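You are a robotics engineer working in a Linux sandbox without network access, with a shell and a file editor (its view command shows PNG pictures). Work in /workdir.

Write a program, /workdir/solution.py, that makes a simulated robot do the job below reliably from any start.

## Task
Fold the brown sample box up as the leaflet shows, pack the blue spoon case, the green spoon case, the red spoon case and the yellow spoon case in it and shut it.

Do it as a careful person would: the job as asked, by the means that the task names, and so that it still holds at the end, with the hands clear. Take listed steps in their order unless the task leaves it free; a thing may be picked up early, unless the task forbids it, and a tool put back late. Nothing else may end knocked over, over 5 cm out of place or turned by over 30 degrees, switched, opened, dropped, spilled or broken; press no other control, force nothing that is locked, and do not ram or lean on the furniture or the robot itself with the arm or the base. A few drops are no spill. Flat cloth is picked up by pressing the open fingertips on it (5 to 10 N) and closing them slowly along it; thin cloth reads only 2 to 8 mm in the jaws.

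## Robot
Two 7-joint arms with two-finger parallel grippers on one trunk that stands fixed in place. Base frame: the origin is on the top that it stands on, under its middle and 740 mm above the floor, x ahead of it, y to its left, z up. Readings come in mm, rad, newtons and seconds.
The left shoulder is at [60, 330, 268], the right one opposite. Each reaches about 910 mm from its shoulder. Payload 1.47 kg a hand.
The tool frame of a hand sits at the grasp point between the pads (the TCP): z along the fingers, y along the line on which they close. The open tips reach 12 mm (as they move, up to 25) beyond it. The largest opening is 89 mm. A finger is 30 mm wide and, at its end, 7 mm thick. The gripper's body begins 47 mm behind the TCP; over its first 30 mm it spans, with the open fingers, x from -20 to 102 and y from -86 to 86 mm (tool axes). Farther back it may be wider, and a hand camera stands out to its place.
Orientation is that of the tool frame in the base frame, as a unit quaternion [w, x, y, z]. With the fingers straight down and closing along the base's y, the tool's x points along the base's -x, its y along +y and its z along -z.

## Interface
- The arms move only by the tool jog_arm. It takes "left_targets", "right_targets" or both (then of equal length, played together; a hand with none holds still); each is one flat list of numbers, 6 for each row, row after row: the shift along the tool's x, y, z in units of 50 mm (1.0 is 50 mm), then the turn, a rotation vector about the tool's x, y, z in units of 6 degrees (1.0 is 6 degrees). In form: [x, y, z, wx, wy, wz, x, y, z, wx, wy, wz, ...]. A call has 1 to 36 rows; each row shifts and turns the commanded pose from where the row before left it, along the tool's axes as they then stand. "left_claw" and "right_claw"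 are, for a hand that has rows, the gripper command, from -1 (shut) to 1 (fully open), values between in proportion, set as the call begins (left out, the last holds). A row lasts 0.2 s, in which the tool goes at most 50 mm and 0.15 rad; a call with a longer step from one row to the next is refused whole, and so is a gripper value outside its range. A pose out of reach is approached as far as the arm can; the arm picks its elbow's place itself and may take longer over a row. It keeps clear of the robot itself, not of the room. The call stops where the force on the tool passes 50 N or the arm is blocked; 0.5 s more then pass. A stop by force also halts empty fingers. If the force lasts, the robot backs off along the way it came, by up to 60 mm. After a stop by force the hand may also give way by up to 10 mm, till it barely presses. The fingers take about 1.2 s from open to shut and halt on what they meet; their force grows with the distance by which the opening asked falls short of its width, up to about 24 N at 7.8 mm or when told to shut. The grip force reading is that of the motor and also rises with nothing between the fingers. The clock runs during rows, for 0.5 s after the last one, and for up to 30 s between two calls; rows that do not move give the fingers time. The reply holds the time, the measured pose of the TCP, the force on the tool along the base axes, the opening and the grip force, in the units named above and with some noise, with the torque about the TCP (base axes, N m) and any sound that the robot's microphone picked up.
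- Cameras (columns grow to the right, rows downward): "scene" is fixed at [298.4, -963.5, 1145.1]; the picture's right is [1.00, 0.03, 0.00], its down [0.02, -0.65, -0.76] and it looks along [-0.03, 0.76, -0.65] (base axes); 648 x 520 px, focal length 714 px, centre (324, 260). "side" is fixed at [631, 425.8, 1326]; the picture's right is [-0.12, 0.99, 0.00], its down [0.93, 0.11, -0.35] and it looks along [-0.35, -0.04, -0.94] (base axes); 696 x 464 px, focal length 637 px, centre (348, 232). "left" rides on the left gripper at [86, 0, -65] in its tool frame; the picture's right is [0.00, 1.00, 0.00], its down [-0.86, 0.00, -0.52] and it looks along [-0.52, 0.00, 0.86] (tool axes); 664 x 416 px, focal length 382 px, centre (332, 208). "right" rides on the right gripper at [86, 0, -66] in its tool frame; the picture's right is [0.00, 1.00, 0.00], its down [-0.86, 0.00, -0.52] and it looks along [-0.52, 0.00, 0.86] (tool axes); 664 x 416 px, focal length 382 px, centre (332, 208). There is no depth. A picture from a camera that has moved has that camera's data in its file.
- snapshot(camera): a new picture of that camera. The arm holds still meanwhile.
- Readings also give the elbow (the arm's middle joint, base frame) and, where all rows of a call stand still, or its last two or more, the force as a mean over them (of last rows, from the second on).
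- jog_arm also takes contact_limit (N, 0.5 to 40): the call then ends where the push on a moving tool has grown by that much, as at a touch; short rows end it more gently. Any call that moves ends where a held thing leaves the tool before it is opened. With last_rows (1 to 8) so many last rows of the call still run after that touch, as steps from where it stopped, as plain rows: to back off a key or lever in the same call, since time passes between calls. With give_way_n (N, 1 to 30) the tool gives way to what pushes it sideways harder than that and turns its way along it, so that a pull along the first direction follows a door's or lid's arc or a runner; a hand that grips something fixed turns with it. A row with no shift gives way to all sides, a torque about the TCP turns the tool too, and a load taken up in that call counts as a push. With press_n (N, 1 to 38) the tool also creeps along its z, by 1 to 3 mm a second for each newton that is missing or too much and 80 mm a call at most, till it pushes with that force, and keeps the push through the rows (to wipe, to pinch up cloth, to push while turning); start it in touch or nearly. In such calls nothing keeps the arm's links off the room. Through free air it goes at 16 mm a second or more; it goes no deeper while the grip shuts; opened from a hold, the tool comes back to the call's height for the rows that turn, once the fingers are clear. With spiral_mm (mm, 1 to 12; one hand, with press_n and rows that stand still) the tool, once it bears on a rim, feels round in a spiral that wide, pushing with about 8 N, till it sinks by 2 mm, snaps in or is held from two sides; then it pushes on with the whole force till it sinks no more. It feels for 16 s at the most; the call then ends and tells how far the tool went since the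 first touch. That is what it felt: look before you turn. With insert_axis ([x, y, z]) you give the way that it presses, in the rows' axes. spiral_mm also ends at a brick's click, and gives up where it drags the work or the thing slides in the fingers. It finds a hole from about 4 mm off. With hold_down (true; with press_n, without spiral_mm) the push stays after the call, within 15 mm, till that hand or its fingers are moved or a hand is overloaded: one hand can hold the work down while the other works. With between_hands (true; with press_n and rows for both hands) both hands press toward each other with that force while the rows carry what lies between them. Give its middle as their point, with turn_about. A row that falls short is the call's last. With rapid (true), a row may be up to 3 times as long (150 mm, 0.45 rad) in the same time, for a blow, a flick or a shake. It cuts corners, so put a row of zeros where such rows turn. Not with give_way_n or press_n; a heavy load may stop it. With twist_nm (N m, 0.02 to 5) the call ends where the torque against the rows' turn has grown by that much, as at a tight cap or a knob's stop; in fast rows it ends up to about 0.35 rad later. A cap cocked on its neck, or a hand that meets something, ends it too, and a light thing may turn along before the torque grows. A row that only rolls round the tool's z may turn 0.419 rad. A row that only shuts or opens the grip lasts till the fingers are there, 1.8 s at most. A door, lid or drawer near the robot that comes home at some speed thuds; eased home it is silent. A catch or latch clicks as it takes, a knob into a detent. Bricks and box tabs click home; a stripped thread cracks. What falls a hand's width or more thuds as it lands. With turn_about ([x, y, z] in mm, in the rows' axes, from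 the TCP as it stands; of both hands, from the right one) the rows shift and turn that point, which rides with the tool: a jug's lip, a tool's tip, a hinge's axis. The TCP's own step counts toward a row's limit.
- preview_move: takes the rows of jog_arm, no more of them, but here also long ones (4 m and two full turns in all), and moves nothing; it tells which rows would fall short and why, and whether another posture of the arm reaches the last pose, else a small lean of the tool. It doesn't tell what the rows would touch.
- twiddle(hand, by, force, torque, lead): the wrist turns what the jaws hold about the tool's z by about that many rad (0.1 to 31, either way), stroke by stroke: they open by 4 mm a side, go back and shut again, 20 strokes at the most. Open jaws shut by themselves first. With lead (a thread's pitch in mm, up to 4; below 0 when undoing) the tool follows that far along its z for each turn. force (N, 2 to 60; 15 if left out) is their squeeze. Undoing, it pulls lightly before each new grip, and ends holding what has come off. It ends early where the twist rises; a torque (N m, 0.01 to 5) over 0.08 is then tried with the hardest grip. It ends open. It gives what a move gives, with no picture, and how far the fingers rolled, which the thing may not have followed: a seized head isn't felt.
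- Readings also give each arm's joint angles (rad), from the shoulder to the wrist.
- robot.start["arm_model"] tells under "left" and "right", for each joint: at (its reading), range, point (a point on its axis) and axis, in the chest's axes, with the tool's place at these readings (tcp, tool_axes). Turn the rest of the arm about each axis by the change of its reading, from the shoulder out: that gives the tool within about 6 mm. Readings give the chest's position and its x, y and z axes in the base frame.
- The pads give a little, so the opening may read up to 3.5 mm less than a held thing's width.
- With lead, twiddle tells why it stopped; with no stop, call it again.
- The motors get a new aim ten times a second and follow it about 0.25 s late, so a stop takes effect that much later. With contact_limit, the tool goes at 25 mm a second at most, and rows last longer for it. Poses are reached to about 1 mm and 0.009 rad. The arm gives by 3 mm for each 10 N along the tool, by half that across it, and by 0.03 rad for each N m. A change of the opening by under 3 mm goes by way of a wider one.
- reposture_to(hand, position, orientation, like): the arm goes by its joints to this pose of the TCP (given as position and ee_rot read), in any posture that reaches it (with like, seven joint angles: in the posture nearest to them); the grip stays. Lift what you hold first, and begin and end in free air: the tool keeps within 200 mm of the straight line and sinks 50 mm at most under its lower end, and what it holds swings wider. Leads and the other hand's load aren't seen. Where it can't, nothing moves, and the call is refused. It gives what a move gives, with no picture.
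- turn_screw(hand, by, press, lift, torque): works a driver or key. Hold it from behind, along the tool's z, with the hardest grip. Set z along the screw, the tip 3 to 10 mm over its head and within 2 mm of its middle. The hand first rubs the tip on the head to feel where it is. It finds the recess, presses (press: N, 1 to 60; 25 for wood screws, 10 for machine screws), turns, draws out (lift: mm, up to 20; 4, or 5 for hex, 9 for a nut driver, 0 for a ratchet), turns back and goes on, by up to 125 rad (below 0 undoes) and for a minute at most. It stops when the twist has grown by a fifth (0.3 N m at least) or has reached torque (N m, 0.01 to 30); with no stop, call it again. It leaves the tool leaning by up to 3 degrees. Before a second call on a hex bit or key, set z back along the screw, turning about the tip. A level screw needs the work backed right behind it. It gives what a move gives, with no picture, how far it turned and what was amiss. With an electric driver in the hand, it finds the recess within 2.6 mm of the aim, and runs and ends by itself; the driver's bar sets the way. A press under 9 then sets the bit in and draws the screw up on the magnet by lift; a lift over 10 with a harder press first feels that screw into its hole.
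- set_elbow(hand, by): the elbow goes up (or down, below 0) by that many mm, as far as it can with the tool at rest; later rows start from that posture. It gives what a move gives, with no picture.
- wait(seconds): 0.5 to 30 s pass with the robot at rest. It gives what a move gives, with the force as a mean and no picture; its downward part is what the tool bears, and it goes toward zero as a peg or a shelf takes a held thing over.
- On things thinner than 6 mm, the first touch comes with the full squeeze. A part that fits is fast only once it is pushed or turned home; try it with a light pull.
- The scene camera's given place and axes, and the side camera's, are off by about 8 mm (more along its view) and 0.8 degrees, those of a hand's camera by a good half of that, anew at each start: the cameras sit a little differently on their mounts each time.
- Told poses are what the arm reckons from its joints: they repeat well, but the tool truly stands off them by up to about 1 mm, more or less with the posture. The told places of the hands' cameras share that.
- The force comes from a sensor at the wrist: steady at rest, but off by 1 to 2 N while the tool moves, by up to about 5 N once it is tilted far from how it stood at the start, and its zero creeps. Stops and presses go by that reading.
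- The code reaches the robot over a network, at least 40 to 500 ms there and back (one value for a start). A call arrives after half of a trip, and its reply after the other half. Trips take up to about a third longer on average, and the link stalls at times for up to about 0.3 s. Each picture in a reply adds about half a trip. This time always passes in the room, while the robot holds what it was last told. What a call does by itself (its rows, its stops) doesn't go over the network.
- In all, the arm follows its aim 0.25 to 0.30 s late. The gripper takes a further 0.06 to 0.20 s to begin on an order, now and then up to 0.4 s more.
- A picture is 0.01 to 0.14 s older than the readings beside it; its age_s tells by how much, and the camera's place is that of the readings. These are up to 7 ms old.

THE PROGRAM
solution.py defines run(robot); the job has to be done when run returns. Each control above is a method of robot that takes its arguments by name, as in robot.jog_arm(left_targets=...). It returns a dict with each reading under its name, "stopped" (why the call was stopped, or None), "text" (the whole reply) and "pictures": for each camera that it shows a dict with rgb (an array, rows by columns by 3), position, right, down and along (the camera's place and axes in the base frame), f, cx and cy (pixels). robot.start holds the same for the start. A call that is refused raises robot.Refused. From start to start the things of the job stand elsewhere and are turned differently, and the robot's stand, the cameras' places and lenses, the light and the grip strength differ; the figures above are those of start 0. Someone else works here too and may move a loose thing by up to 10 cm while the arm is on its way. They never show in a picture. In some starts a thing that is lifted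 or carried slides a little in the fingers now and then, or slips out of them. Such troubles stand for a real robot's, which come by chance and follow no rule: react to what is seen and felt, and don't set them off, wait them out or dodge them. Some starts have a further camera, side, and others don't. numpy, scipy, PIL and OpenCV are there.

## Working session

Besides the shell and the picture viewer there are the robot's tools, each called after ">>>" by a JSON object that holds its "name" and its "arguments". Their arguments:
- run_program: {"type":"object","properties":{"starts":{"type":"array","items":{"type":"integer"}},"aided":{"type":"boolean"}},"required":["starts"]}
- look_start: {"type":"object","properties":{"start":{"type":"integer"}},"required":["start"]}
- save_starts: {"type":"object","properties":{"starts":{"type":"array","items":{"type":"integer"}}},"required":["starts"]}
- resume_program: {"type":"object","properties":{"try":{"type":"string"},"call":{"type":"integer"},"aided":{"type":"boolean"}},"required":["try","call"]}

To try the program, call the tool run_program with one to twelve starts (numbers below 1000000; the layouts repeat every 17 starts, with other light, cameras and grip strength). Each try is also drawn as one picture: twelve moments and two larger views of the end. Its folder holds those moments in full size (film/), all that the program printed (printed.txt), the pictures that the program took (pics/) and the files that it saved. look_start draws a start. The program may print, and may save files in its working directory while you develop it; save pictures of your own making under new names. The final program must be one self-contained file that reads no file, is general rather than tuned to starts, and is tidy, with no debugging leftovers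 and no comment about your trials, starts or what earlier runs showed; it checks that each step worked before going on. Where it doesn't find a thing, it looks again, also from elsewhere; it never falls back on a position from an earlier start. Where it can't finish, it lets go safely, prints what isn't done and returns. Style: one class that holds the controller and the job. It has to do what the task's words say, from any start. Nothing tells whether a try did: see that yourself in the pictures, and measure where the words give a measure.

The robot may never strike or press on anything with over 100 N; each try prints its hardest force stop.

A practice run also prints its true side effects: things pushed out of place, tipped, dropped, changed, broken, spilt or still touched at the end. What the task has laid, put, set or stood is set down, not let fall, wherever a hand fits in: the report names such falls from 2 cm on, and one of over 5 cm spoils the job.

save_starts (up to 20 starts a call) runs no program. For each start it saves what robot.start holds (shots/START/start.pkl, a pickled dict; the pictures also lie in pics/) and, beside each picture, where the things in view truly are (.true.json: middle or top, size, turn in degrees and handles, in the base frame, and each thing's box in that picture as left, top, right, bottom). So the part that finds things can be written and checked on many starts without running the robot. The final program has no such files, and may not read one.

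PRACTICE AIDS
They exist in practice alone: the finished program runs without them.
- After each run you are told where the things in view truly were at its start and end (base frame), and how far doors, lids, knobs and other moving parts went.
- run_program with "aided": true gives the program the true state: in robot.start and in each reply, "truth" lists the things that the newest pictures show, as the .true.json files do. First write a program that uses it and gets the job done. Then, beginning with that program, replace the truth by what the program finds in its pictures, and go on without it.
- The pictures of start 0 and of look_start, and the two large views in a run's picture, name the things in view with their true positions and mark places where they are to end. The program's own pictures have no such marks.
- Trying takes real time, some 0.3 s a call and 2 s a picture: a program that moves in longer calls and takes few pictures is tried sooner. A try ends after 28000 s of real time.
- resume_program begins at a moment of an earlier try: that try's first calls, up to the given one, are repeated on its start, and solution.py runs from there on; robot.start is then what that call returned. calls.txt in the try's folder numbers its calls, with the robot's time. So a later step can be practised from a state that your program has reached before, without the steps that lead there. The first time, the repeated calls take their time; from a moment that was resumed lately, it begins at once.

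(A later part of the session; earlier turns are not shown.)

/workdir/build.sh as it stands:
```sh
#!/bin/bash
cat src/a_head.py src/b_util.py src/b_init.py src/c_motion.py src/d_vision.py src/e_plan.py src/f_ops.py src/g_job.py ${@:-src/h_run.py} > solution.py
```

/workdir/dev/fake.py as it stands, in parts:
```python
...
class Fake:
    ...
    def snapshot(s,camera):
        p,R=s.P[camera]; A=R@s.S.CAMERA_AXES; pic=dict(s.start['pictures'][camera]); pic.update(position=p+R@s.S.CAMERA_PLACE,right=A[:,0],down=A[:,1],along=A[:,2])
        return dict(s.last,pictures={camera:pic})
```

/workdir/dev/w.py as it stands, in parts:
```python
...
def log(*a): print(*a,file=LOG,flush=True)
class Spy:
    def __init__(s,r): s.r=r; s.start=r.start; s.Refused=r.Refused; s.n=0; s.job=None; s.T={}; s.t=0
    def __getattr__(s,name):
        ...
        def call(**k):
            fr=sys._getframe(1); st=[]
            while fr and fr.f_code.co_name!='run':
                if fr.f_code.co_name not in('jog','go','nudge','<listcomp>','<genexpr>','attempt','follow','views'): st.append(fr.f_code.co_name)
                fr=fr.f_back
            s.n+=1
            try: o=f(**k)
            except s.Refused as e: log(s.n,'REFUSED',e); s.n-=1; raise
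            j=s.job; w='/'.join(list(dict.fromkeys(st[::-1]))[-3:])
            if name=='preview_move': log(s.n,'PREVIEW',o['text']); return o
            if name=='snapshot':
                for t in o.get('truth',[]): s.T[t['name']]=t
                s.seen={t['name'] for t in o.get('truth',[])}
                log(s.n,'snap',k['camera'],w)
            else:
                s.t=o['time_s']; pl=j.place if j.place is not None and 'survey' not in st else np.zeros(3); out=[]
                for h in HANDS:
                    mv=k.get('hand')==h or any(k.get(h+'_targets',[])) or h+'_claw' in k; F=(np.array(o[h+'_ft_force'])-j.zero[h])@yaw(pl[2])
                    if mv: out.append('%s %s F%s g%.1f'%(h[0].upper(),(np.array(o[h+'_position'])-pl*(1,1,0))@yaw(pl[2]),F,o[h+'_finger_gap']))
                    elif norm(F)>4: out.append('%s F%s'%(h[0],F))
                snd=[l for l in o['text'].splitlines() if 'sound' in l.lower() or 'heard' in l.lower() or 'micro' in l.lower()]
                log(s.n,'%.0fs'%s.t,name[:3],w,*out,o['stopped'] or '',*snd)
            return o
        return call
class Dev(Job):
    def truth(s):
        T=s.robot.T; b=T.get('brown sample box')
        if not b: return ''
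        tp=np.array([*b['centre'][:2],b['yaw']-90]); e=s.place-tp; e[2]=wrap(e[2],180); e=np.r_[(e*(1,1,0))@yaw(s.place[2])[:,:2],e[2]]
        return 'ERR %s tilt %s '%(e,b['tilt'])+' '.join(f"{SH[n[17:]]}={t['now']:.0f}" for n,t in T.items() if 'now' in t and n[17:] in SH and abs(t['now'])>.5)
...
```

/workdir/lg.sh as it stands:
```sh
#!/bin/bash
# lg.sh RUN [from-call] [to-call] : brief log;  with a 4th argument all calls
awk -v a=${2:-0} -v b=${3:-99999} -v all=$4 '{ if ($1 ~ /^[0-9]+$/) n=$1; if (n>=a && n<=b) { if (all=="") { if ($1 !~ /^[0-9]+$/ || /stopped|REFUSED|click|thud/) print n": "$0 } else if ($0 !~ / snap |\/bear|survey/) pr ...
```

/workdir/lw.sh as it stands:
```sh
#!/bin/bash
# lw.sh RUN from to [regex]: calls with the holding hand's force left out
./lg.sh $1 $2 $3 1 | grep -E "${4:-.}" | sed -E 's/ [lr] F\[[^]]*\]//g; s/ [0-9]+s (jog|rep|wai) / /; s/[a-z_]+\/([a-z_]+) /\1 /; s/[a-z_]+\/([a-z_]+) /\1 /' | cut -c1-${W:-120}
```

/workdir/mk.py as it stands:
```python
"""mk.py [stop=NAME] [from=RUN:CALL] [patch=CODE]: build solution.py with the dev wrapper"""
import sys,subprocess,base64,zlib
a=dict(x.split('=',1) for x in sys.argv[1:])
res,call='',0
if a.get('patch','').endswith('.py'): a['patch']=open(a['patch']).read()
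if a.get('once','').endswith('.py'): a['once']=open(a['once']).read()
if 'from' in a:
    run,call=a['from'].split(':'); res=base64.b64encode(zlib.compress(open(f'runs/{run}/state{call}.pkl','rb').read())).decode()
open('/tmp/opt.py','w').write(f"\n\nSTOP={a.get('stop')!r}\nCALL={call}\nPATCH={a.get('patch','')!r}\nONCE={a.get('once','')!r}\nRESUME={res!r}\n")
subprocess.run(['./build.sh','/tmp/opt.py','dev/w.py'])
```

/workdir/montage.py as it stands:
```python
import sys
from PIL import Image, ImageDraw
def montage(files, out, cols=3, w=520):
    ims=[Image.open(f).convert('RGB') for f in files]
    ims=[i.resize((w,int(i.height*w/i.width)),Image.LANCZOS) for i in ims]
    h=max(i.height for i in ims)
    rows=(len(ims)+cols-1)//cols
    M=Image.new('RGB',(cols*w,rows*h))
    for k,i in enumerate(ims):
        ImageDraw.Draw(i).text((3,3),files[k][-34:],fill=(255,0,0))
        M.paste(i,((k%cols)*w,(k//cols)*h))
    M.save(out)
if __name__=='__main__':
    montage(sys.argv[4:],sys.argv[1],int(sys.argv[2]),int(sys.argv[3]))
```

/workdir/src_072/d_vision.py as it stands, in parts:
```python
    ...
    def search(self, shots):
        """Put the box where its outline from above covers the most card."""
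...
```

```bash
cd /workdir; grep -h -E 'STEP|TROUBLE' runs/072_start34/log.txt | cut -c1-110 | sed -n 13,22p; a=$(grep -m1 'STEP back wall' runs/072_start34/log.txt | sed -E 's/.*call ([0-9]+).*/\1/'); W=150 ./lw.sh 072_start34 $a $((a+75))
```

```text
== STEP red call 472 try 0 t 774 real 1320 mem 353
== STEP yellow call 487 try 0 t 801 real 1363 mem 353
== STEP back wall call 502 try 0 t 833 real 1414 mem 353
!! TROUBLE back wall the box is not where it was
== STEP back wall call 543 try 1 t 914 real 1586 mem 494
!! TROUBLE back wall stopped in row 4 (right hand): the force on the tool passed its limit at 50 N (the readin
== STEP back wall call 562 try 2 t 940 real 1628 mem 494
!! TROUBLE back wall stopped in row 4 (right hand): the force on the tool passed its limit at 50 N (the readin
== STEP back wall call 581 try 3 t 968 real 1668 mem 494
!! TROUBLE back wall the back wall stands at only 6 degrees
 CASE yellow [336.4 76.1 3.] 0.43 true ([335.0, 76.0, 13.0], -177.0, 0)
== STEP back wall call 502 try 0 t 833 real 1414 mem 353
503 grip L [23.5 -37.9 125.8] F[0.3 -0.1 0.2] g0.0 R [-227.3 -31.9 125.5] F[-0.2 0.3 -0.1] g0.0 
504 travel R [-248.8 0.3 125.1] F[-0.3 -0.1 -0.3] g0.0 
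505 travel L [63.4 0.3 124.9] F[0. 0.1 0.3] g0.0 
 FIT 0.98 [295.1 51.9 92.7] LS=90 LFE=90 LBE=90 RS=90 RFE=90 RBE=90 FW=90 WT=90 IW=90 LW=94 RW=93 FL=73
 TRU ERR [0.9 -0.1 -0.3] tilt 0 LBE=84 LS=89 LW=92 LFE=90 FW=89 WT=88 FL=74 RFE=90 RS=89 IW=91 RBE=87 RW=92
508 grip L [61.1 0.8 124.9] F[-0. -0.1 0.6] g24.2 
509 descend L [63.3 -0.4 125.] F[0.5 0.1 0.1] g24.2 
510 descend L [64. -0.3 50.2] F[0.1 -0.4 0.3] g24.2 
511 grip L [63.9 -0.3 50.4] F[-0. -0.5 0.5] g9.8 
 FIT 1.00 [295.3 52.3 92.4] LS=90 LFE=90 LBE=90 RS=90 RFE=90 RBE=90 FW=90 WT=90 IW=90 LW=94 RW=93 FL=74
 TRU ERR [0.3 -0.3 -0.6] tilt 0 LBE=84 LS=89 LW=92 LFE=90 FW=90 WT=88 FL=74 RFE=90 RS=89 IW=93 RBE=87 RW=92
513 descend R [-102. 39.7 125.1] F[-0.1 0.2 -0.1] g0.0 
514 descend R [-101.6 40.3 46.6] F[0.1 0.1 0.2] g0.0 
515 raise_back R [-101.5 -39.4 46.1] F[-0.1 0.2 0.1] g0.0 
516 rise R [-101.6 -39.9 125.7] F[-0.2 -0.1 0.2] g0.0 
517 grip R [-101.7 -40. 125.6] F[-0.1 -0.1 0.1] g24.2 
518 descend R [-259.7 -0.5 124.8] F[-0.1 -0.6 0.3] g24.2 
519 descend R [-248.8 0.6 37.] F[-0.1 0.3 -0.6] g24.2 
520 grip R [-249. 0.4 36.9] F[-1.6 0.4 -0.3] g2.7 
521 raise_back R [-226.8 -0.4 98.4] F[-1.1 0.9 0.] g2.7 
522 grip R [-226.9 -0.4 98.3] F[-0.3 0.5 0.1] g30.0 
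523 raise_back R [-228.2 -0.2 153.4] F[-0.1 0.2 -0.1] g30.0 
524 raise_back R [-272.7 -0.2 135.4] F[-0.3 0.1 -0.5] g0.0 
525 descend R [-272.7 -0.6 124.5] F[-0.1 0.2 -0.3] g0.0 
526 descend R [-273.1 -0.1 30.3] F[0.1 -0.2 0.2] g0.0 
527 raise_back R [-71.9 -0.2 160.6] F[-0.9 -0.3 -0.1] g0.0 
528 raise_back R [-65.6 -0.4 160.4] F[-1.2 0.5 0.3] g0.0 
529 raise_back R [-207.5 0.8 101.2] F[-0.5 0.1 0.] g0.0 
530 raise_back R [-247.7 -0.1 101.6] F[-0.3 -0.2 0.] g0.0 
531 grip L [63.3 0.4 50.3] F[-0.2 -0.3 0.5] g23.8 
532 let_go L [63.6 0.6 60.1] F[-0.1 -0.3 0.2] g23.8 R [-252.6 -0. 110.1] F[-0.2 -0.3 -0.3] g0.0 
533 rise L [63.2 0.9 125.4] F[-0.3 -0.3 -0.2] g23.8 R [-252.2 -0.2 125.2] F[-0. -0.4 -0.1] g0.0 
534 overlook L [63. 0.9 269.8] F[-0.3 -0.5 -0.2] g23.8 
 FIT 0.45 [295.2 53.3 93.1] LS=90 LFE=90 LBE=90 RS=90 RFE=90 RBE=90 FW=90 WT=90 IW=90 LW=94 RW=95 FL=74 BW=3 LID=57
 TRU ERR [1.3 -0.3 0.1] tilt 0 LBE=91 LS=89 BW=38 LW=92 LFE=90 LID=1 FW=89 WT=87 FL=74 RFE=90 RS=89 IW=92 RBE=91 RW=92
 FIT 0.43 [295.2 53.3 93.1] LS=90 LFE=90 LBE=90 RS=90 RFE=90 RBE=90 FW=90 WT=90 IW=90 LW=94 RW=97 FL=74 BW=5 LID=58
 TRU ERR [1.2 -0.3 0.1] tilt 0 LBE=91 LS=89 BW=38 LW=92 LFE=90 LID=1 FW=89 WT=87 FL=74 RFE=90 RS=89 IW=92 RBE=91 RW=92
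!! TROUBLE back wall the box is not where it was
537 overlook 
 FIT 0.43 [295.2 53.2 93.] LS=90 LFE=90 LBE=90 RS=90 RFE=90 RBE=90 FW=90 WT=90 IW=90 LW=94 RW=98 FL=74 BW=4 LID=60
 TRU ERR [1.2 -0.3 -0.] tilt 0 LBE=91 LS=89 BW=38 LW=92 LFE=90 LID=1 FW=89 WT=87 FL=74 RFE=90 RS=89 IW=92 RBE=91 RW=92
 FIT 0.43 [295.3 53.2 93.] LS=90 LFE=90 LBE=90 RS=90 RFE=90 RBE=90 FW=90 WT=90 IW=90 LW=94 RW=102 FL=74 BW=6 LID=61
 TRU ERR [1.2 -0.3 0.] tilt 0 LBE=91 LS=89 BW=38 LW=92 LFE=90 LID=1 FW=89 WT=87 FL=74 RFE=90 RS=89 IW=92 RBE=91 RW=92
542 travel L [-98.2 99.7 269.5] F[0. 0.2 0.5] g23.8 
 FIT 0.87 [294.7 53. 92.9] LS=90 LFE=90 LBE=90 RS=90 RFE=90 RBE=90 FW=90 WT=90 IW=90 LW=96 RW=92 FL=71 BW=33 LID=8
 TRU ERR [1. 0.2 -0.1] tilt 0 LBE=91 LS=89 BW=38 LW=92 LFE=90 LID=1 FW=89 WT=87 FL=74 RFE=90 RS=89 IW=92 RBE=91 RW=92
== STEP back wall call 543 try 1 t 914 real 1586 mem 494
544 grip L [-98.1 100. 269.7] F[-0.4 0. 0.5] g0.0 R [-252.8 1.5 125.1] F[0.2 -0.1 -0.1] g0.0 
545 travel R [-248.7 -0.5 125.5] F[-0.1 0.1 0.] g0.0 
546 travel L [63.3 0.1 125.1] F[-0.2 -0.2 0.4] g0.0 
547 overlook L [64. 0.5 269.] F[-0. -0.1 0.4] g0.0 
 FIT 0.89 [291.9 53.2 92.7] LS=90 LFE=90 LBE=90 RS=90 RFE=90 RBE=90 FW=90 WT=90 IW=90 LW=93 RW=92 FL=71 BW=38 LID=1
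 TRU ERR [1.4 3.1 -0.3] tilt 0 LBE=91 LS=89 BW=38 LW=92 LFE=90 LID=1 FW=89 WT=87 FL=74 RFE=90 RS=89 IW=92 RBE=91 RW=92
550 grip L [63.6 -2.2 269.8] F[0. 0. 0.8] g24.2 
551 descend L [63.6 0.4 124.9] F[-0.2 0. 0.4] g24.2 
552 descend L [63.2 0.2 50.3] F[0. 0.3 0.] g24.2 
553 grip L [63.2 0.2 50.3] F[-0.2 -0.2 -0.3] g9.8 
 FIT 0.65 [291.9 53.3 92.4] LS=90 LFE=90 LBE=90 RS=90 RFE=90 RBE=90 FW=90 WT=90 IW=90 LW=93 RW=92 FL=70 BW=38 LID=1
 TRU ERR [0.4 3.1 -0.6] tilt 0 LBE=91 LS=89 BW=38 LW=92 LFE=90 FW=90 WT=87 FL=74 RFE=90 RS=89 IW=93 RBE=91 RW=92
 FIT 0.63 [291.1 57.8 92.4] LS=90 LFE=90 LBE=90 RS=90 RFE=90 RBE=90 FW=90 WT=90 IW=90 LW=93 RW=92 FL=69 BW=37
 TRU ERR [5. 3.7 -0.6] tilt 0 LBE=91 LS=89 BW=38 LW=92 LFE=90 FW=90 WT=87 FL=74 RFE=90 RS=89 IW=93 RBE=91 RW=92
555 descend R [-166.4 16.2 133.1] F[-1.5 -0.1 3.2] g3.9 stopped in row 4 (right hand): the force on the tool passed its limit at 50 N (the readings ar
!! TROUBLE back wall stopped in row 4 (right hand): the force on the tool passed its limit at 50 N (the readings are from after the stop)
 TEXT left joints allow a turn about the tool's z of: [0.698, -5.585] | right joints allow a turn about the tool's z of: [3.142, -4.538] | head pan, t
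 ARM left [286.7 120. 50.3] x [-1. -0. -0.] q [0.8 -0.2 -0. 2.8 -0. 0.5 -2.3] el [65.9 325.2 566.] model el [65.3 325. 565.6]
 ARM right [282.7 -113.7 133.1] x [1. 0. 0.] q [0.3 -0.5 0.4 2.8 0.4 0.8 0.3] el [-44.1 -344.9 545.9] model el [-8.8 -389.3 551.5]
556 grip L [67.2 2.4 50.3] F[1.4 0.3 0.] g25.7 
557 let_go L [66.8 2.1 59.9] F[0.4 -0.2 -0.5] g25.7 
558 rise L [66.8 2.4 125.7] F[0.5 -0.4 -0.2] g25.7 
559 overlook L [66.3 2.3 269.9] F[-0.5 0.1 0.1] g25.7 
560 overlook R [-167.6 16.4 194.9] F[-0. -0.2 0.] g0.0 
 FIT 0.87 [291.1 86.5 91.3] LS=90 LFE=90 LBE=90 RS=90 RFE=90 RBE=90 FW=90 WT=90 IW=90 LW=96 RW=91 FL=73 BW=13 LID=33
 TRU ERR [0.5 0.9 0.3] tilt 0 LBE=90 LS=89 BW=16 LW=92 LFE=90 LID=30 FW=89 WT=86 FL=74 RFE=90 RS=89 IW=93 RBE=91 RW=92
== STEP back wall call 562 try 2 t 940 real 1628 mem 494
563 grip L [32.9 3.6 269.7] F[-0.1 0. -0.5] g0.0 R [-201.1 13.1 194.9] F[0.1 0.1 0.4] g0.0 
564 travel R [-247.4 0.2 124.8] F[0.1 0.2 0.5] g0.0 
565 travel L [63.6 -0. 125.2] F[-0.1 0. 0.3] g0.0 
566 overlook L [64.1 0.1 270.] F[-0.3 -0.1 0.] g0.0 
 FIT 0.88 [291.5 87. 91.4] LS=90 LFE=90 LBE=90 RS=90 RFE=90 RBE=90 FW=90 WT=90 IW=90 LW=96 RW=93 FL=73 BW=17 LID=29
 TRU ERR [1. 0.5 0.4] tilt 0 LBE=90 LS=89 BW=16 LW=92 LFE=90 LID=30 FW=89 WT=86 FL=74 RFE=90 RS=89 IW=93 RBE=91 RW=92
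569 grip L [63.2 0.2 270.] F[0.3 -0.1 0.1] g24.2 
570 descend L [63.5 0.4 125.5] F[0.1 -0.9 0.3] g24.2 
571 descend L [64. 0.3 50.5] F[-0.3 0.7 -0.2] g24.2 
572 grip L [64. 0.3 50.6] F[0. 1.1 0.1] g9.8 
 FIT 0.66 [291.5 87. 91.3] LS=90 LFE=90 LBE=90 RS=90 RFE=90 RBE=90 FW=90 WT=90 IW=90 LW=96 RW=93 FL=73 BW=17 LID=29
 TRU ERR [-1. 0.5 -0.7] tilt 0 LBE=90 LS=89 BW=16 LW=92 LFE=90 LID=30 FW=90 WT=86 FL=74 RFE=90 RS=89 IW=94 RBE=91 RW=92
 FIT 0.66 [291.5 87.2 91.2] LS=90 LFE=90 LBE=90 RS=90 RFE=90 RBE=90 FW=90 WT=90 IW=90 LW=96 RW=93 FL=73 BW=17 LID=29
 TRU ERR [-0.8 0.6 -0.8] tilt 0 LBE=90 LS=89 BW=16 LW=92 LFE=90 LID=30 FW=90 WT=86 FL=74 RFE=90 RS=89 IW=94 RBE=91 RW=92
574 descend R [-188.1 14.4 127.8] F[-2. 0.6 2.5] g0.0 stopped in row 4 (right hand): the force on the tool passed its limit at 50 N (the readings are 
!! TROUBLE back wall stopped in row 4 (right hand): the force on the tool passed its limit at 50 N (the readings are from after the stop)
 TEXT left joints allow a turn about the tool's z of: [4.538, -3.142] | right joints allow a turn about the tool's z of: [3.142, -4.538] | head pan, t
 ARM left [289.1 152.3 50.4] x [1. 0. -0.] q [0.6 -0.2 0. 2.9 0. 0.5 0.7] el [48. 335. 565.1] model el [50.3 337.5 565.4]
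 ARM right [281.2 -101.4 127.8] x [1. 0. 0.] q [0.5 -0.5 0.2 2.8 0.4 0.7 0.4] el [-20.9 -360.9 552.9] model el [-0.5 -384.8 554.3]
575 grip L [65.4 1. 50.4] F[0.5 1.2 -0.1] g25.7 
576 let_go L [65.5 1.1 60.6] F[0.7 1. -0.7] g25.7 
577 rise L [64.6 1. 126.] F[-0.3 1. -0.4] g25.7 
```

```bash
cd /workdir; cat pic.py | head -30; python pic.py 072_start34 2 535 536
```

```text
"""pic.py RUN cols call...: montage of the pictures of these snapshot calls -> v/m.png"""
import sys,glob,re,subprocess
run=sys.argv[1]
snaps=[int(l.split()[0]) for l in open(f'runs/{run}/log.txt') if re.match(r'\d+ snap',l)]
files=[f for f in sorted(glob.glob(f'runs/{run}/pics/*.png'),key=lambda f:(int(f.split('/')[-1].split('_')[0]),f)) if not f.split('/')[-1].startswith('000')]
files=files[-len(snaps):]
subprocess.run(['python','montage.py','v/m.png',sys.argv[2],'664']+[files[snaps.index(int(c))] for c in sys.argv[3:]])
```

View /workdir/v/m.png

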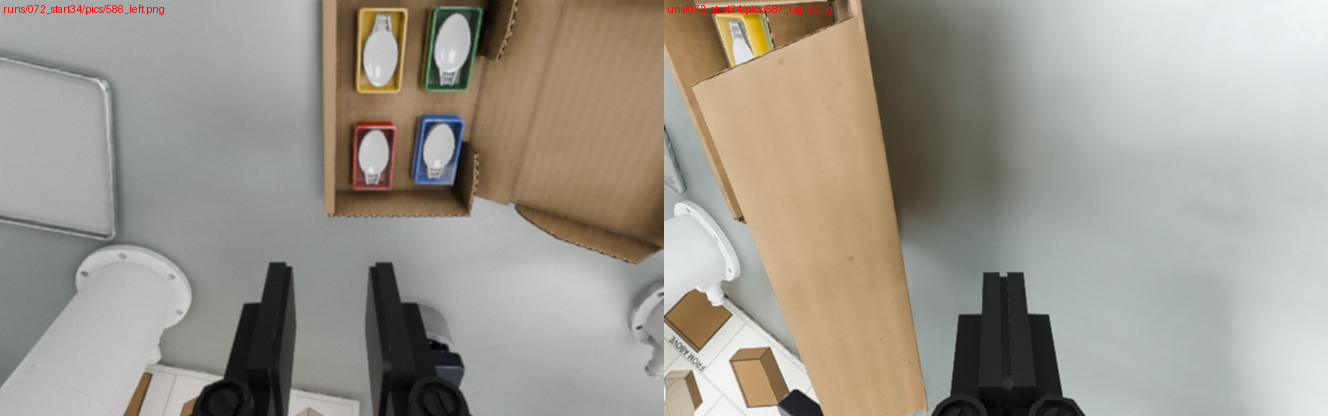

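```bash
cd /workdir; grep -E 'STEP|TROUBLE|TRU' runs/072_start34/log.txt | awk '/call 581/{f=1} f' | sed -E 's/(LS|LW|LFE|FW|WT|RFE|RS|IW|RW)=[-0-9]+ ?//g; s/real.*//' | cut -c1-90 | uniq | head -48; a=$(grep -m1 'STEP lid' runs/072_start34/log.txt | sed -E 's/.*call ([0-9]+).*/\1/'); W=130 ./lw.sh 072_start34 $a $((a+16)) | grep -v -E 'FIT|TRU|TEXT'
```

```text
== STEP back wall call 581 try 3 t 968 
  TRU ERR [ 1.3  1.5 -0. ] tilt 0 LBE=90 BW=14 LID=30 FL=74 RBE=91 
  TRU ERR [-0.2  0.1 -0.1] tilt 0 LBE=90 BW=14 LID=30 FL=74 RBE=91 
  TRU ERR [ 1.5  3.3 -0.1] tilt 0 LBE=91 BW=20 LID=31 FL=68 RBE=91 
  TRU ERR [ 1.4  3.3 -0.1] tilt 0 LBE=91 BW=20 LID=31 FL=68 RBE=91 
!! TROUBLE back wall the back wall stands at only 6 degrees
  TRU ERR [1.5 3.3 0. ] tilt 0 LBE=91 BW=20 LID=31 FL=68 RBE=91 
== STEP back wall call 614 try 4 t 1029 
  TRU ERR [2.  0.4 0.4] tilt 0 LBE=91 BW=20 LID=31 FL=68 RBE=91 
  TRU ERR [ 1.8 -0.5  0.2] tilt 0 LBE=91 BW=20 LID=31 FL=68 RBE=91 
  TRU ERR [ 1.6 -0.6  0.2] tilt 0 LBE=91 BW=20 LID=31 FL=68 RBE=91 
  TRU ERR [1.8 0.2 0.8] tilt 0 LBE=91 BW=20 LID=31 FL=68 RBE=91 
  TRU ERR [1.6 0.1 0.6] tilt 0 LBE=91 BW=20 LID=31 FL=68 RBE=91 
  TRU ERR [ 1.6 -0.6  0. ] tilt 0 LBE=91 BW=20 LID=31 FL=68 RBE=91 
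  TRU ERR [ 1.3  2.5 -0.5] tilt 0 LBE=91 BW=19 LID=30 FL=68 RBE=91 
  TRU ERR [-0.7  1.5 -0.6] tilt 0 LBE=91 BW=19 LID=30 FL=68 RBE=91 
  TRU ERR [-0.7 -2.3 -0.8] tilt 0 LBE=91 BW=19 LID=30 FL=68 RBE=91 
!! TROUBLE back wall stopped in row 7 (right hand): the force on the tool changed by as mu
  TRU ERR [ 0.5  0.5 -0.2] tilt 0 LBE=91 BW=21 LID=46 FL=74 RBE=91 
== STEP back wall call 683 try 5 t 1145 
  TRU ERR [ 1.2  3.1 -0.4] tilt 0 LBE=91 BW=21 LID=46 FL=74 RBE=91 
  TRU ERR [ 1.2  3.2 -0.4] tilt 0 LBE=91 BW=21 LID=46 FL=74 RBE=91 
  TRU ERR [ 1.3  1.7 -0.6] tilt 0 LBE=91 BW=21 LID=46 FL=74 RBE=91 
  TRU ERR [ 1.8  1.1 -0.6] tilt 0 LBE=91 BW=21 LID=46 FL=74 RBE=91 
!! TROUBLE back wall stopped in row 6 (right hand): the force on the tool changed by as mu
  TRU ERR [ 0.3  0.1 -0.4] tilt 0 LBE=91 BW=21 LID=46 FL=74 RBE=91 
== STEP back wall call 706 try 6 t 1177 
  TRU ERR [ 0.9 -0.  -0.5] tilt 0 LBE=91 BW=21 LID=46 FL=74 RBE=91 
  TRU ERR [ 0.4 -0.4 -0.8] tilt 0 LBE=91 BW=21 LID=46 FL=74 RBE=91 
  TRU ERR [ 1.7 -0.2 -0.8] tilt 0 LBE=91 BW=21 LID=46 FL=74 RBE=91 
!! TROUBLE back wall stopped in row 6 (right hand): the force on the tool changed by as mu
  TRU ERR [ 0.9  0.7 -0.3] tilt 0 LBE=91 BW=21 LID=46 FL=74 RBE=91 
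== STEP back wall call 729 try 7 t 1212 
  TRU ERR [ 1.5  0.4 -0.3] tilt 0 LBE=91 BW=21 LID=46 FL=74 RBE=91 
  TRU ERR [1.3 0.1 0.1] tilt 0 LBE=91 BW=21 LID=46 FL=74 RBE=91 
  TRU ERR [ 0.7  1.9 -0.5] tilt 0 LBE=91 BW=21 LID=46 FL=74 RBE=91 
  TRU ERR [ 0.2 -0.  -0.5] tilt 0 LBE=91 BW=21 LID=46 FL=74 RBE=91 
  TRU ERR [ 0.2 -0.1 -0.5] tilt 0 LBE=91 BW=21 LID=46 FL=74 RBE=91 
  TRU ERR [ 1.2  2.4 -0.5] tilt 0 LBE=91 BW=22 LID=47 FL=58 RBE=91 
  TRU ERR [ 1.2  2.5 -0.5] tilt 0 LBE=91 BW=22 LID=47 FL=58 RBE=91 
== STEP lid call 777 try 0 t 1306 
  TRU ERR [ 1.8  0.7 -0.3] tilt 0 LBE=91 BW=22 LID=47 FL=58 RBE=91 
  TRU ERR [ 1.8  0.6 -0.2] tilt 0 LBE=91 BW=22 LID=47 FL=58 RBE=91 
!! TROUBLE lid stopped in row 10 (right hand): the force on the tool passed its limit at 5
  TRU ERR [1.5 0.6 0.5] tilt 0 LBE=91 BW=22 LID=47 FL=61 RBE=91 
== STEP lid call 799 try 1 t 1349 
  TRU ERR [1.6 0.6 0.7] tilt 0 LBE=91 BW=22 LID=47 FL=61 RBE=91 
  TRU ERR [1.6 0.6 0.6] tilt 0 LBE=91 BW=22 LID=47 FL=61 RBE=91 
== STEP lid call 777 try 0 t 1306 real 2257 mem 494
778 grip L [62.1 -0.3 269.8] F[0.4 0. 0.4] g0.0 R [-252.8 -3.3 150.1] F[0.1 0.2 0.] g0.0 
779 travel R [-276.4 -0.6 126.] F[0.1 0.3 -0.3] g0.0 
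780 travel L [100.8 0.2 125.2] F[0. -0.1 0.6] g0.0 
781 overlook L [100.6 0.1 148.8] F[0.1 -0.5 0.2] g0.0 
784 grip L [100. 1.2 149.2] F[-0.1 -0.5 0.8] g80.3 R [-277. 2.3 126.] F[-0. 0.1 0.] g84.2 
785 descend L [101.2 0.4 124.7] F[0.3 -0.3 0.7] g80.3 
786 descend L [101.1 0.2 42.6] F[0.1 0.1 -0.1] g80.3 
787 shut_lid L [89. -0. 42.6] F[0. 0. -0.4] g80.3 
788 descend R [-276.4 0.1 125.] F[0.1 0.2 0.1] g84.2 
789 descend R [-277.1 0.2 42.3] F[-0.1 -0.2 -0.1] g84.2 
790 shut_lid R [-74.2 -2.1 99.5] F[-5.8 -1.4 9.4] g83.5 
791 shut_lid R [-59.3 -5.6 93.5] F[-8.4 0.7 6.1] g82.3 stopped in row 10 (right hand): the force on the tool passed its limit at 5
!! TROUBLE lid stopped in row 10 (right hand): the force on the tool passed its limit at 59 N (the readings are from after the sto
 ARM left [313.7 219.9 42.8] x [0. 0.9 -0.4] q [0.3 -0.2 -0. 3. 0.9 0.5 1.1] el [43.1 338. 565.] model el [42.4 335.1 565.1]
 ARM right [314.7 64.4 93.5] x [1. -0. 0.] q [0.9 0.1 0.1 2.5 1.2 0.3 -0.1] el [104. -266. 555.] model el [101.3 -264.7 555.5]
792 let_go R [-62.4 -4.9 99.6] F[-3.3 -0.9 1.6] g83.5 
793 rise R [-62.2 -5.1 122.2] F[-2.4 -0.1 0.9] g82.7 
```

```bash
cd /workdir; a=$(grep -m1 'STEP front wall' runs/072_start49/log.txt | sed -E 's/.*call ([0-9]+).*/\1/'); grep -E 'STEP front|TROUBLE' runs/072_start49/log.txt | cut -c1-80 | head -8;  W=140 ./lw.sh 072_start49 $((a+10)) $((a+75)) | sed -E 's/(LBE|RBE|LW|RW)=[-0-9]+ ?//g' | grep -v TEXT
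```

```text
!! TROUBLE right front ear stopped in row 19 (left hand): the force on the tool 
== STEP front wall call 336 try 0 t 548 real 913 mem 524
!! TROUBLE front wall the right hand stayed 18 mm short of its aim
== STEP front wall call 393 try 1 t 640 real 1100 mem 564
!! TROUBLE front wall the front wall is 30 mm thick
== STEP front wall call 458 try 2 t 744 real 1314 mem 564
!! TROUBLE front wall the front wall is 3 mm thick
== STEP front wall call 502 try 3 t 817 real 1456 mem 564
 FIT 0.99 [285.5 213.6 -76.9] LS=80 LFE=80 RS=81 RFE=80 
 TRU ERR [-0.9 -1.3 0.1] tilt 0 LS=79 LFE=79 RS=77 RFE=79
347 descend R [177.1 -15.1 125.5] F[-0. -0.1 -0.2] g0.0 
348 descend R [177.2 -15. 29.1] F[-0.2 -0.5 0.] g0.0 
349 catch_edge R [177.5 -14.9 24.5] F[0.1 -0.7 0.9] g0.0 
350 catch_edge R [177.5 -14.9 24.5] F[0.1 -0.6 0.9] g0.0 
351 catch_edge R [177.5 -14.9 24.4] F[0.3 -1. 2.4] g0.0 
352 catch_edge R [172.1 -14.5 24.4] F[1.9 -0.4 3.4] g0.0 
353 catch_edge R [171.6 -14.5 24.4] F[5.3 -1.4 5.2] g0.0 
354 catch_edge R [170.9 -14.3 24.5] F[8.5 -0.3 6.4] g0.0 
355 catch_edge R [170.7 -14.4 24.5] F[9.8 -2. 7.3] g0.0 
356 catch_edge R [170.4 -14.4 24.5] F[10.9 -0.9 7.3] g0.0 
357 prise R [169.2 -15.6 28.2] F[8.4 -0.5 -0.1] g0.0 
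358 prise R [167.2 -15.8 37.9] F[10. -0.8 0.4] g0.0 
359 prise R [162.2 -16. 49.3] F[13.2 -2.7 3.] g0.0 
360 prise R [149.6 -15.7 62.4] F[9.8 -3.9 6.4] g0.0 
361 prise R [154.2 -15.1 72.1] F[-0.7 -0.2 -0.1] g0.0 
362 prise R [179.4 -15.2 70.4] F[-0.4 -0.2 -0.1] g0.0 
363 lift_front R [149.6 -30.2 64.7] F[-0.5 -0.2 -0.3] g59.6 
364 descend 
365 descend R [149.6 -29.9 26.2] F[0. 0.1 -0.1] g59.6 
366 lift_front R [123.6 -30. 45.7] F[8.4 -2. 3.2] g61.2 
367 lift_front R [115.9 -29.1 47.3] F[3.8 0.6 1.9] g3.2 
368 lift_front R [70.3 -28.8 91.3] F[4.1 2.2 -1.3] g3.2 
369 lift_front R [72.1 -29.8 98.7] F[0.8 -0.7 -0.1] g40.0 
370 lift_front R [85.8 -30.4 133.8] F[0.4 0. -0.1] g40.0 
371 roll_front R [166.9 -29.8 82.9] F[0. 0. 0.] g40.0 
372 roll_front R [56.7 -29.5 89.2] F[-0.6 -0.6 6.1] g40.7 
374 steer R [53.1 -29.7 81.2] F[-2.4 0. 8.3] g41.6 
375 steer R [53.3 -29.2 69.7] F[-0.2 0. 10.1] g43.2 
376 steer R [50.8 -29.4 58.6] F[-3.2 3.4 6.5] g42.8 
377 steer R [50.6 -29.3 53.5] F[-1. 0.9 12.3] g38.9 
378 steer R [52.1 -29.5 53.3] F[-0.1 -0.1 20.3] g35.2 
379 steer R [52.3 -29.4 45.6] F[-6.4 1.8 16.3] g36.3 
380 arrive R [52.9 -29.5 46.1] F[1.5 0.5 0.8] g32.4 
!! TROUBLE front wall the right hand stayed 18 mm short of its aim
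 ARM left [330.6 254. 26.4] x [1. 0.2 0.] q [0.4 -0.2 -0.1 3. 0.8 0.3 -0.3] el [67.1 335.1 566.] model el [65.4 328.6 565.6]
 ARM right [268.8 155.4 46.1] x [-1. -0.2 -0.] q [1.1 0.4 0.1 2. -0.1 0.7 -2.2] el [139. -175.1 510.1] model el [128.4 -170.8 510.1]
381 grip R [53.1 -29.8 47.2] F[0.4 -0.7 2.4] g49.2 
382 let_go R [52.4 -29.4 55.7] F[-1.8 -0.6 1.8] g49.2 
383 rise R [53.3 -30.2 124.1] F[-0.1 -0.2 -0.2] g48.8 
384 let_go L [-31.9 50. 29.] F[-0.1 0.1 0.] g0.0 
385 rise L [-32. 50.2 124.] F[0.2 0.4 0.5] g0.0 
386 overlook L [-31.9 49.9 269.8] F[0.2 -0. 0.6] g0.0 
387 overlook R [52.7 -30.5 269.] F[0.2 -0. -0.3] g48.8 
 FIT 0.41 [277.8 268.5 -77.1] LS=75 LFE=80 RS=88 RFE=80 FW=18 WT=24 IW=4
 TRU ERR [-53.2 2.7 0.9] tilt 0 LS=79 LFE=79 FW=51 RS=81 WT=21 RFE=80 IW=65
 FIT 0.43 [277.8 268.4 -77.2] LS=76 LFE=80 RS=88 RFE=80 FW=18 WT=24 IW=4
 TRU ERR [-53.2 2.7 0.8] tilt 0 LS=79 LFE=79 FW=51 RS=81 WT=21 RFE=80 IW=65
392 travel L [-70. 82.7 270.6] F[0.3 -0.2 -0.2] g0.0 
 FIT 0.89 [287. 215.2 -78.2] LS=82 LFE=80 RS=81 RFE=80 FW=49 WT=42 IW=43
 TRU ERR [0.8 -0.2 -0.2] tilt 0 LS=79 LFE=79 FW=51 RS=81 WT=21 RFE=80 IW=65
== STEP front wall call 393 try 1 t 640 real 1100 mem 564
394 grip L [-70.5 79.2 270.4] F[0.1 -0.2 0.1] g0.0 R [54.3 -30.9 268.9] F[-0. -0.2 -0.1] g0.0 
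395 travel R [179.4 -14.6 125.7] F[-0.3 0.2 -0.3] g0.0 
396 travel L [-31.4 47.6 125.] F[-0.1 0.2 0.5] g0.0 
 FIT 0.77 [287.8 213.5 -78.3] LS=84 LFE=80 RS=83 RFE=80 FW=55 WT=36 IW=45
 TRU ERR [2.6 0.3 -0.3] tilt 0 LS=79 LFE=79 FW=51 RS=81 WT=21 RFE=80 IW=65
 FIT 0.77 [287.8 213.6 -78.3] LS=84 LFE=80 RS=83 RFE=80 FW=54 WT=36 IW=45
 TRU ERR [2.5 0.3 -0.3] tilt 0 LS=79 LFE=79 FW=51 RS=81 WT=21 RFE=80 IW=65
399 descend L [-31.2 47.8 124.8] F[0.1 -0.1 0.2] g0.0 
400 descend L [-30.7 47.9 32.9] F[-0. -0.1 -0.3] g0.0 
401 press L [-30.6 48. 27.4] F[0.2 -0.6 2.3] g0.0 
 FIT 0.51 [285.1 214.1 -77.9] LS=84 LFE=80 RS=83 RFE=80 FW=53 WT=40 IW=47
 TRU ERR [1.5 -2.2 0.1] tilt 0 LS=79 LFE=79 FW=51 RS=81 WT=21 RFE=80 IW=65
 FIT 0.52 [283.5 211.8 -77.8] LS=84 LFE=80 RS=83 RFE=80 FW=55 WT=38 IW=46
 TRU ERR [3.3 -4.3 0.2] tilt 0 LS=79 LFE=79 FW=51 RS=81 WT=21 RFE=80 IW=65
405 roll_front R [166.7 -30.3 81.6] F[-0. -0.2 0.] g40.0 
406 roll_front R [59.8 -30. 83.4] F[0.4 0.2 0.3] g40.0 
407 steer R [54.7 -30.2 76.6] F[2.2 -1.7 6.7] g40.7 
408 steer R [52.8 -29.7 68.4] F[7.2 -4.3 14.3] g42.8 
409 steer R [49.3 -28.5 55.7] F[0.6 1.4 6.1] g43.2 
410 steer R [47.4 -29.6 51.2] F[-4.9 1.4 8.3] g38.0 
411 steer R [47.9 -29.9 49.5] F[-13.2 2.6 11.7] g34.0 
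```

```bash
cd /workdir; cat > dev/rolls.py <<'E'
import re,glob,sys
import numpy as np
for r in sys.argv[1:]:
    L=open(f'runs/{r}/log.txt').read().split('\n'); tru=''; row=None; step=''; n=0
    for l in L:
        if l.startswith('== STEP'):
            step=l[8:l.index(' call')]; first='try 0' in l; n=0; row=None
        if step!='front wall' or not first: continue
        if l.startswith('  TRU'): tru=l
        m=re.search(r'jog (roll_front|roll_front/steer) .*?([LR]) \[([^]]*)\] F\[([^]]*)\] g([\d.]+)',l)
        if m and 35<float(m[5])<50 or m and n:
            p=np.array(m[3].split(),float); F=np.array(m[4].split(),float)
            if p[0]>80: continue
            if not n:
                d=dict(re.findall(r'([A-Z]+)=(-?\d+)',tru)); e=re.search(r'ERR \[([^]]*)\]',tru)[1].split()
                print(f'\n{r[:3]}_{r[9:]} {m[2]} v{p[1]:.0f} e{float(e[0]):.1f} E{d.get("LFE")}/{d.get("RFE")} S{d.get("LS")}/{d.get("RS")}',end=' |')
            if n<8 and p[0]>30: print(f' {p[0]:.0f},{p[2]:.0f}({F[0]:.0f},{F[2]:.0f})g{float(m[5]):.0f}',end='')
            n+=1
E
python dev/rolls.py $(ls runs | grep -E '^07[12]_start')
```

```text
071_18 R v31 e0.8 E82/82 S76/74 | 59,86(0,5)g40 54,78(-0,6)g40 53,66(-0,4)g40 50,57(-2,6)g41 51,50(-1,8)g36 56,45(-1,2)g30 56,33(2,7)g30
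071_20 R v30 e-0.3 E80/82 S77/81 | 59,86(1,4)g40 54,77(-1,5)g40 52,64(-0,4)g40 50,56(-2,6)g41 52,48(1,8)g35 54,42(-1,2)g31
071_21 L v29 e-0.6 E75/83 S83/81 | 60,87(-0,7)g40 55,78(-2,8)g41 53,69(-1,12)g42 50,57(-2,8)g42 49,49(-1,2)g31 52,47(-1,4)g35 54,41(-2,3)g30 54,32(-3,4)g30
071_22 R v31 e-0.6 E81/82 S77/81 | 59,86(0,4)g40 55,77(-0,5)g40 53,64(-0,4)g40 50,56(-2,6)g41 52,48(1,9)g36 56,42(-0,0)g30
071_28 L v29 e0.2 E74/90 S81/73 | 58,87(0,5)g40 54,79(-1,7)g40 51,68(-2,9)g41 47,65(-4,20)g44 48,65(-3,36)g41 50,65(2,49)g36 58,40(-3,6)g31
071_29 R v-29 e-0.1 E75/81 S77/76 | 57,88(0,5)g40 54,81(-1,7)g40 53,68(-1,6)g40 47,62(-4,11)g42 51,57(1,-1)g35 54,44(-2,4)g30 54,36(-2,4)g30
071_32 R v-30 e1.2 E82/82 S79/78 | 59,88(0,5)g40 54,79(-0,6)g40 52,66(0,4)g40 50,58(-1,6)g41 52,50(-2,6)g35 54,43(-2,5)g30 55,33(-2,4)g30 58,34(-1,7)g21
071_33 R v30 e-0.4 E80/82 S77/80 | 59,87(-0,5)g40 55,77(-1,6)g40 53,64(0,4)g40 50,55(-2,6)g41 52,48(0,8)g36 53,43(-1,2)g32 56,37(-0,1)g33
072_34 L v29 e-0.1 E77/77 S77/72 | 58,88(0,6)g41 54,79(-1,7)g41 53,66(-1,6)g41 51,63(6,21)g42 51,47(0,2)g34 53,45(-1,3)g34 54,40(-2,4)g29 56,32(-2,3)g29
072_36 R v-30 e-1.3 E74/77 S78/77 | 60,86(0,6)g40 55,77(-1,6)g40 52,65(-0,4)g40 51,55(-2,6)g41 52,47(-0,6)g34 55,39(-1,1)g30
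072_40 R v30 e0.5 E80/77 S81/76 | 58,85(-0,4)g40 55,76(-1,5)g40 52,64(-0,4)g40 50,55(-2,6)g41 52,46(-2,7)g36 54,44(-1,2)g33
072_42 R v30 e0.2 E77/75 S82/78 | 57,88(-1,6)g41 55,79(-1,6)g42 51,75(3,20)g43 54,62(6,16)g47 53,52(6,14)g60 53,45(3,10)g65 55,37(1,10)g67 58,36(-0,9)g67
072_43 L v-30 e1.0 E76/77 S79/77 | 59,86(0,4)g40 55,77(-1,5)g40 52,64(-0,4)g40 50,55(-2,6)g41 52,47(-2,5)g35 53,42(-1,2)g44 56,38(-2,2)g30 56,32(1,6)g30
072_44 R v32 e-0.7 E78/78 S81/81 | 60,87(-1,6)g40 55,77(-0,6)g40 52,65(-0,4)g41 50,56(-1,7)g42 52,47(-2,2)g34 54,40(-1,4)g30 54,36(-0,0)g30
072_46 R v-29 e0.1 E77/76 S78/77 | 58,89(0,4)g40 54,81(-0,6)g41 53,68(-0,5)g40 50,61(0,9)g41 50,58(1,3)g34 53,40(-2,4)g29 55,32(-2,4)g29
072_48 R v-30 e0.6 E76/76 S71/77 | 58,88(-0,5)g40 54,80(-1,6)g40 52,67(-1,5)g40 50,58(-2,6)g41 53,48(-2,5)g34 54,42(-3,4)g29 55,34(-4,5)g30 57,35(-2,9)g22
072_49 R v-30 e-0.9 E79/79 S79/77 | 57,89(-1,6)g41 53,81(-2,8)g42 53,70(-0,10)g43 51,59(-3,6)g43 51,54(-1,12)g39 52,53(-0,20)g35 52,46(-6,16)g36
072_50 R v-29 e-0.3 E80/78 S74/79 | 58,87(0,5)g40 55,79(-0,5)g40 52,66(-0,4)g40 50,57(-1,6)g41 52,49(-1,5)g34 54,42(-2,4)g30 54,34(-4,5)g30 59,34(-1,10)g21
```

```bash
cd /workdir; python - <<'E'
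s=open('dev/w.py').read()
s=s.replace("""*out,o['stopped'] or '',*snd)
""","""*out,o['stopped'] or '',*snd)
                if s.trace and s.trace in st and 'press' not in st and 'prise' not in st:
                    p=s.r.snapshot(camera='scene'); s.n+=1
                    for t in p.get('truth',[]): s.T[t['name']]=t
                    log(s.n,'snap scene'); log('  TRC',j.truth())
""").replace("s.T={}; s.t=0","s.T={}; s.t=0; s.trace=None")
open('dev/w.py','w').write(s)
E
grep -E 'STEP (front|left wing|right wing)|TROUBLE' runs/072_start42/log.txt | cut -c1-80 | head -5; grep -E 'STEP (front|left wing)|TROUBLE' runs/072_start45/log.txt | cut -c1-80;  grep -E 'STEP (front|left wing)|TROUBLE' runs/072_start47/log.txt | cut -c1-80; cat lw.sh
```

```text
== STEP front wall call 337 try 0 t 582 real 950 mem 381
!! TROUBLE front wall the front wall is 33 mm thick
== STEP front wall call 441 try 1 t 766 real 1311 mem 381
== STEP left wing call 482 try 0 t 828 real 1426 mem 381
== STEP right wing call 551 try 0 t 951 real 1630 mem 381
== STEP front wall call 234 try 0 t 349 real 629 mem 370
!! TROUBLE front wall the inner wall did not stand up between the fingers
== STEP front wall call 274 try 1 t 409 real 718 mem 370
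== STEP left wing call 333 try 0 t 499 real 876 mem 370
== STEP front wall call 306 try 0 t 526 real 814 mem 378
!! TROUBLE front wall the left hand stayed 29 mm short of its aim
== STEP front wall call 349 try 1 t 601 real 940 mem 378
!! TROUBLE front wall the left hand finds nothing to press on
== STEP front wall call 414 try 2 t 710 real 1151 mem 378
== STEP left wing call 453 try 0 t 772 real 1264 mem 378
#!/bin/bash
# lw.sh RUN from to [regex]: calls with the holding hand's force left out
./lg.sh $1 $2 $3 1 | grep -E "${4:-.}" | sed -E 's/ [lr] F\[[^]]*\]//g; s/ [0-9]+s (jog|rep|wai) / /; s/[a-z_]+\/([a-z_]+) /\1 /; s/[a-z_]+\/([a-z_]+) /\1 /' | cut -c1-${W:-120}
```

```bash
cd /workdir; W=140 ./lw.sh 072_start47 322 349 | sed -E 's/(LBE|RBE|LW|RW)=[-0-9]+ ?//g' | grep -v -E 'TEXT|catch_edge|FIT'; echo; W=140 ./lw.sh 072_start45 250 274 | sed -E 's/(LBE|RBE|LW|RW)=[-0-9]+ ?//g' | grep -v -E 'TEXT|FIT'; python mk.py from=072_start42:337 stop='left wing' "patch=r.trace='roll_front'" once=pass
```

```text
329 prise L [162.9 18.1 35.2] F[10.4 2. 0.9] g0.0 
330 prise L [160.3 18.3 45.7] F[10.3 2.1 1.5] g0.0 
331 prise L [154.8 18.2 57.8] F[10.2 2.6 2.7] g0.0 
332 prise L [141.8 17. 67.4] F[6.7 2. 3.8] g0.0 
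333 prise L [147.3 15.3 73.3] F[-0.1 -0.2 -0.4] g0.0 
334 prise L [179.9 15.1 69.7] F[-0. 0.1 0.4] g0.0 
335 lift_front L [149.1 30.5 64.9] F[0.1 -0.1 0.] g60.5 
336 descend 
337 descend L [148.9 30.1 26.4] F[-0.1 -0.1 0.8] g60.5 
338 lift_front L [122.3 30. 48.9] F[5.1 -1. 1.] g61.6 
339 lift_front L [132.6 33.2 68.9] F[18.3 3.3 20.8] g0.3 
340 arrive L [133.1 33.5 68.6] F[-0.1 0.1 -0.1] g0.0 stopped in row 1 (left hand): the held thing left the tool
341 arrive L [132. 33.2 68.7] F[0. 0. -0.1] g0.0 R [-35.4 -47. 26.4] F[-4.9 -3.8 18.4] g0.0 
!! TROUBLE front wall the left hand stayed 29 mm short of its aim
 ARM left [301.4 -176.7 68.7] x [0.7 0.7 0.] q [1.2 0.5 -0. 1.9 -0. 0.7 1.9] el [134. 166.1 505.] model el [136.2 167.2 505.1]
 ARM right [128.2 -109.7 26.4] x [-0.7 -0.7 -0.] q [1.4 -0.2 0. 3. -0.4 0.6 -2.2] el [57.1 -342.2 565.] model el [57.4 -342.8 565.3]
342 let_go L [131.9 33.4 79.] F[-0.1 0.1 -0.3] g0.0 
343 rise L [131.6 33.7 125.] F[-0.1 -0. -0.4] g0.0 
344 let_go R [-33.4 -48.8 29.7] F[0.3 0.5 0.2] g0.0 
345 rise R [-33.7 -49.3 123.6] F[0.1 0.4 0.1] g0.0 
346 overlook L [132.6 33.1 270.6] F[-0.1 -0.1 -0.1] g0.0 
347 overlook R [-33.5 -49.2 268.9] F[-0.1 0.2 0.1] g0.0 
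 TRU ERR [1.5 0.8 -0.] tilt 0 LFE=77 IW=2 WT=16 LS=79 RFE=76 RS=75 
== STEP front wall call 349 try 1 t 601 real 940 mem 378

250 catch_edge L [172.4 15.2 24.2] F[2.7 0.1 4.5] g0.0 
251 catch_edge L [170.7 15. 24.2] F[5.2 0.1 5.5] g0.0 
252 catch_edge L [169.5 15.4 24.2] F[9.5 -1.2 6.9] g0.0 
253 catch_edge L [169.4 15.4 24.2] F[10.2 0.4 7.8] g0.0 
254 catch_edge L [169. 15.5 24.2] F[11.8 0.6 8.5] g0.0 
255 prise L [167.6 16.5 29.5] F[6.7 0.2 -0.4] g0.0 
256 prise L [165.2 17.3 38.7] F[9.9 0.6 0.9] g0.0 
257 prise L [159.4 18.3 49.2] F[11.7 2.6 2.2] g0.0 
258 prise L [148.2 17.7 61.2] F[10.3 5.3 5.7] g0.0 
259 prise L [153.8 15.2 72.] F[-0. -0.1 -0.1] g0.0 
260 prise L [179.4 15.5 69.3] F[0.1 0.1 0.] g0.0 
261 lift_front L [149. 30.1 64.2] F[-0.1 -0.1 -0.2] g60.4 
262 descend 
263 descend L [148.9 30.2 26.3] F[0. 0.4 0.3] g60.4 
264 lift_front L [123. 31.6 45.6] F[9.4 0.4 3.3] g62.4 
265 lift_front L [122.2 33. 49.5] F[20.5 8.8 19.1] g14.8 
!! TROUBLE front wall the inner wall did not stand up between the fingers
266 grip L [115.9 31.9 45.8] F[4.6 2.8 1.4] g32.0 
267 let_go L [114.9 30.4 55.4] F[1.6 0.8 -0.6] g31.6 
268 rise L [114. 30.3 125.4] F[0.2 0.3 0.1] g31.3 
269 let_go R [-34.1 -45.7 27.4] F[0.5 0.6 1.] g0.0 
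270 rise R [-33.8 -46.2 124.3] F[-0.1 0.1 0.] g0.0 
271 overlook L [113.7 30.1 269.8] F[0.1 0.4 0.] g31.3 
272 overlook R [-34. -45.8 269.] F[0.1 0.7 -0.2] g0.0 
 TRU ERR [0.3 -0.9 0.4] tilt 0 LFE=77 IW=4 WT=11 LS=77 RFE=75 RS=73
== STEP front wall call 274 try 1 t 409 real 718 mem 370
```

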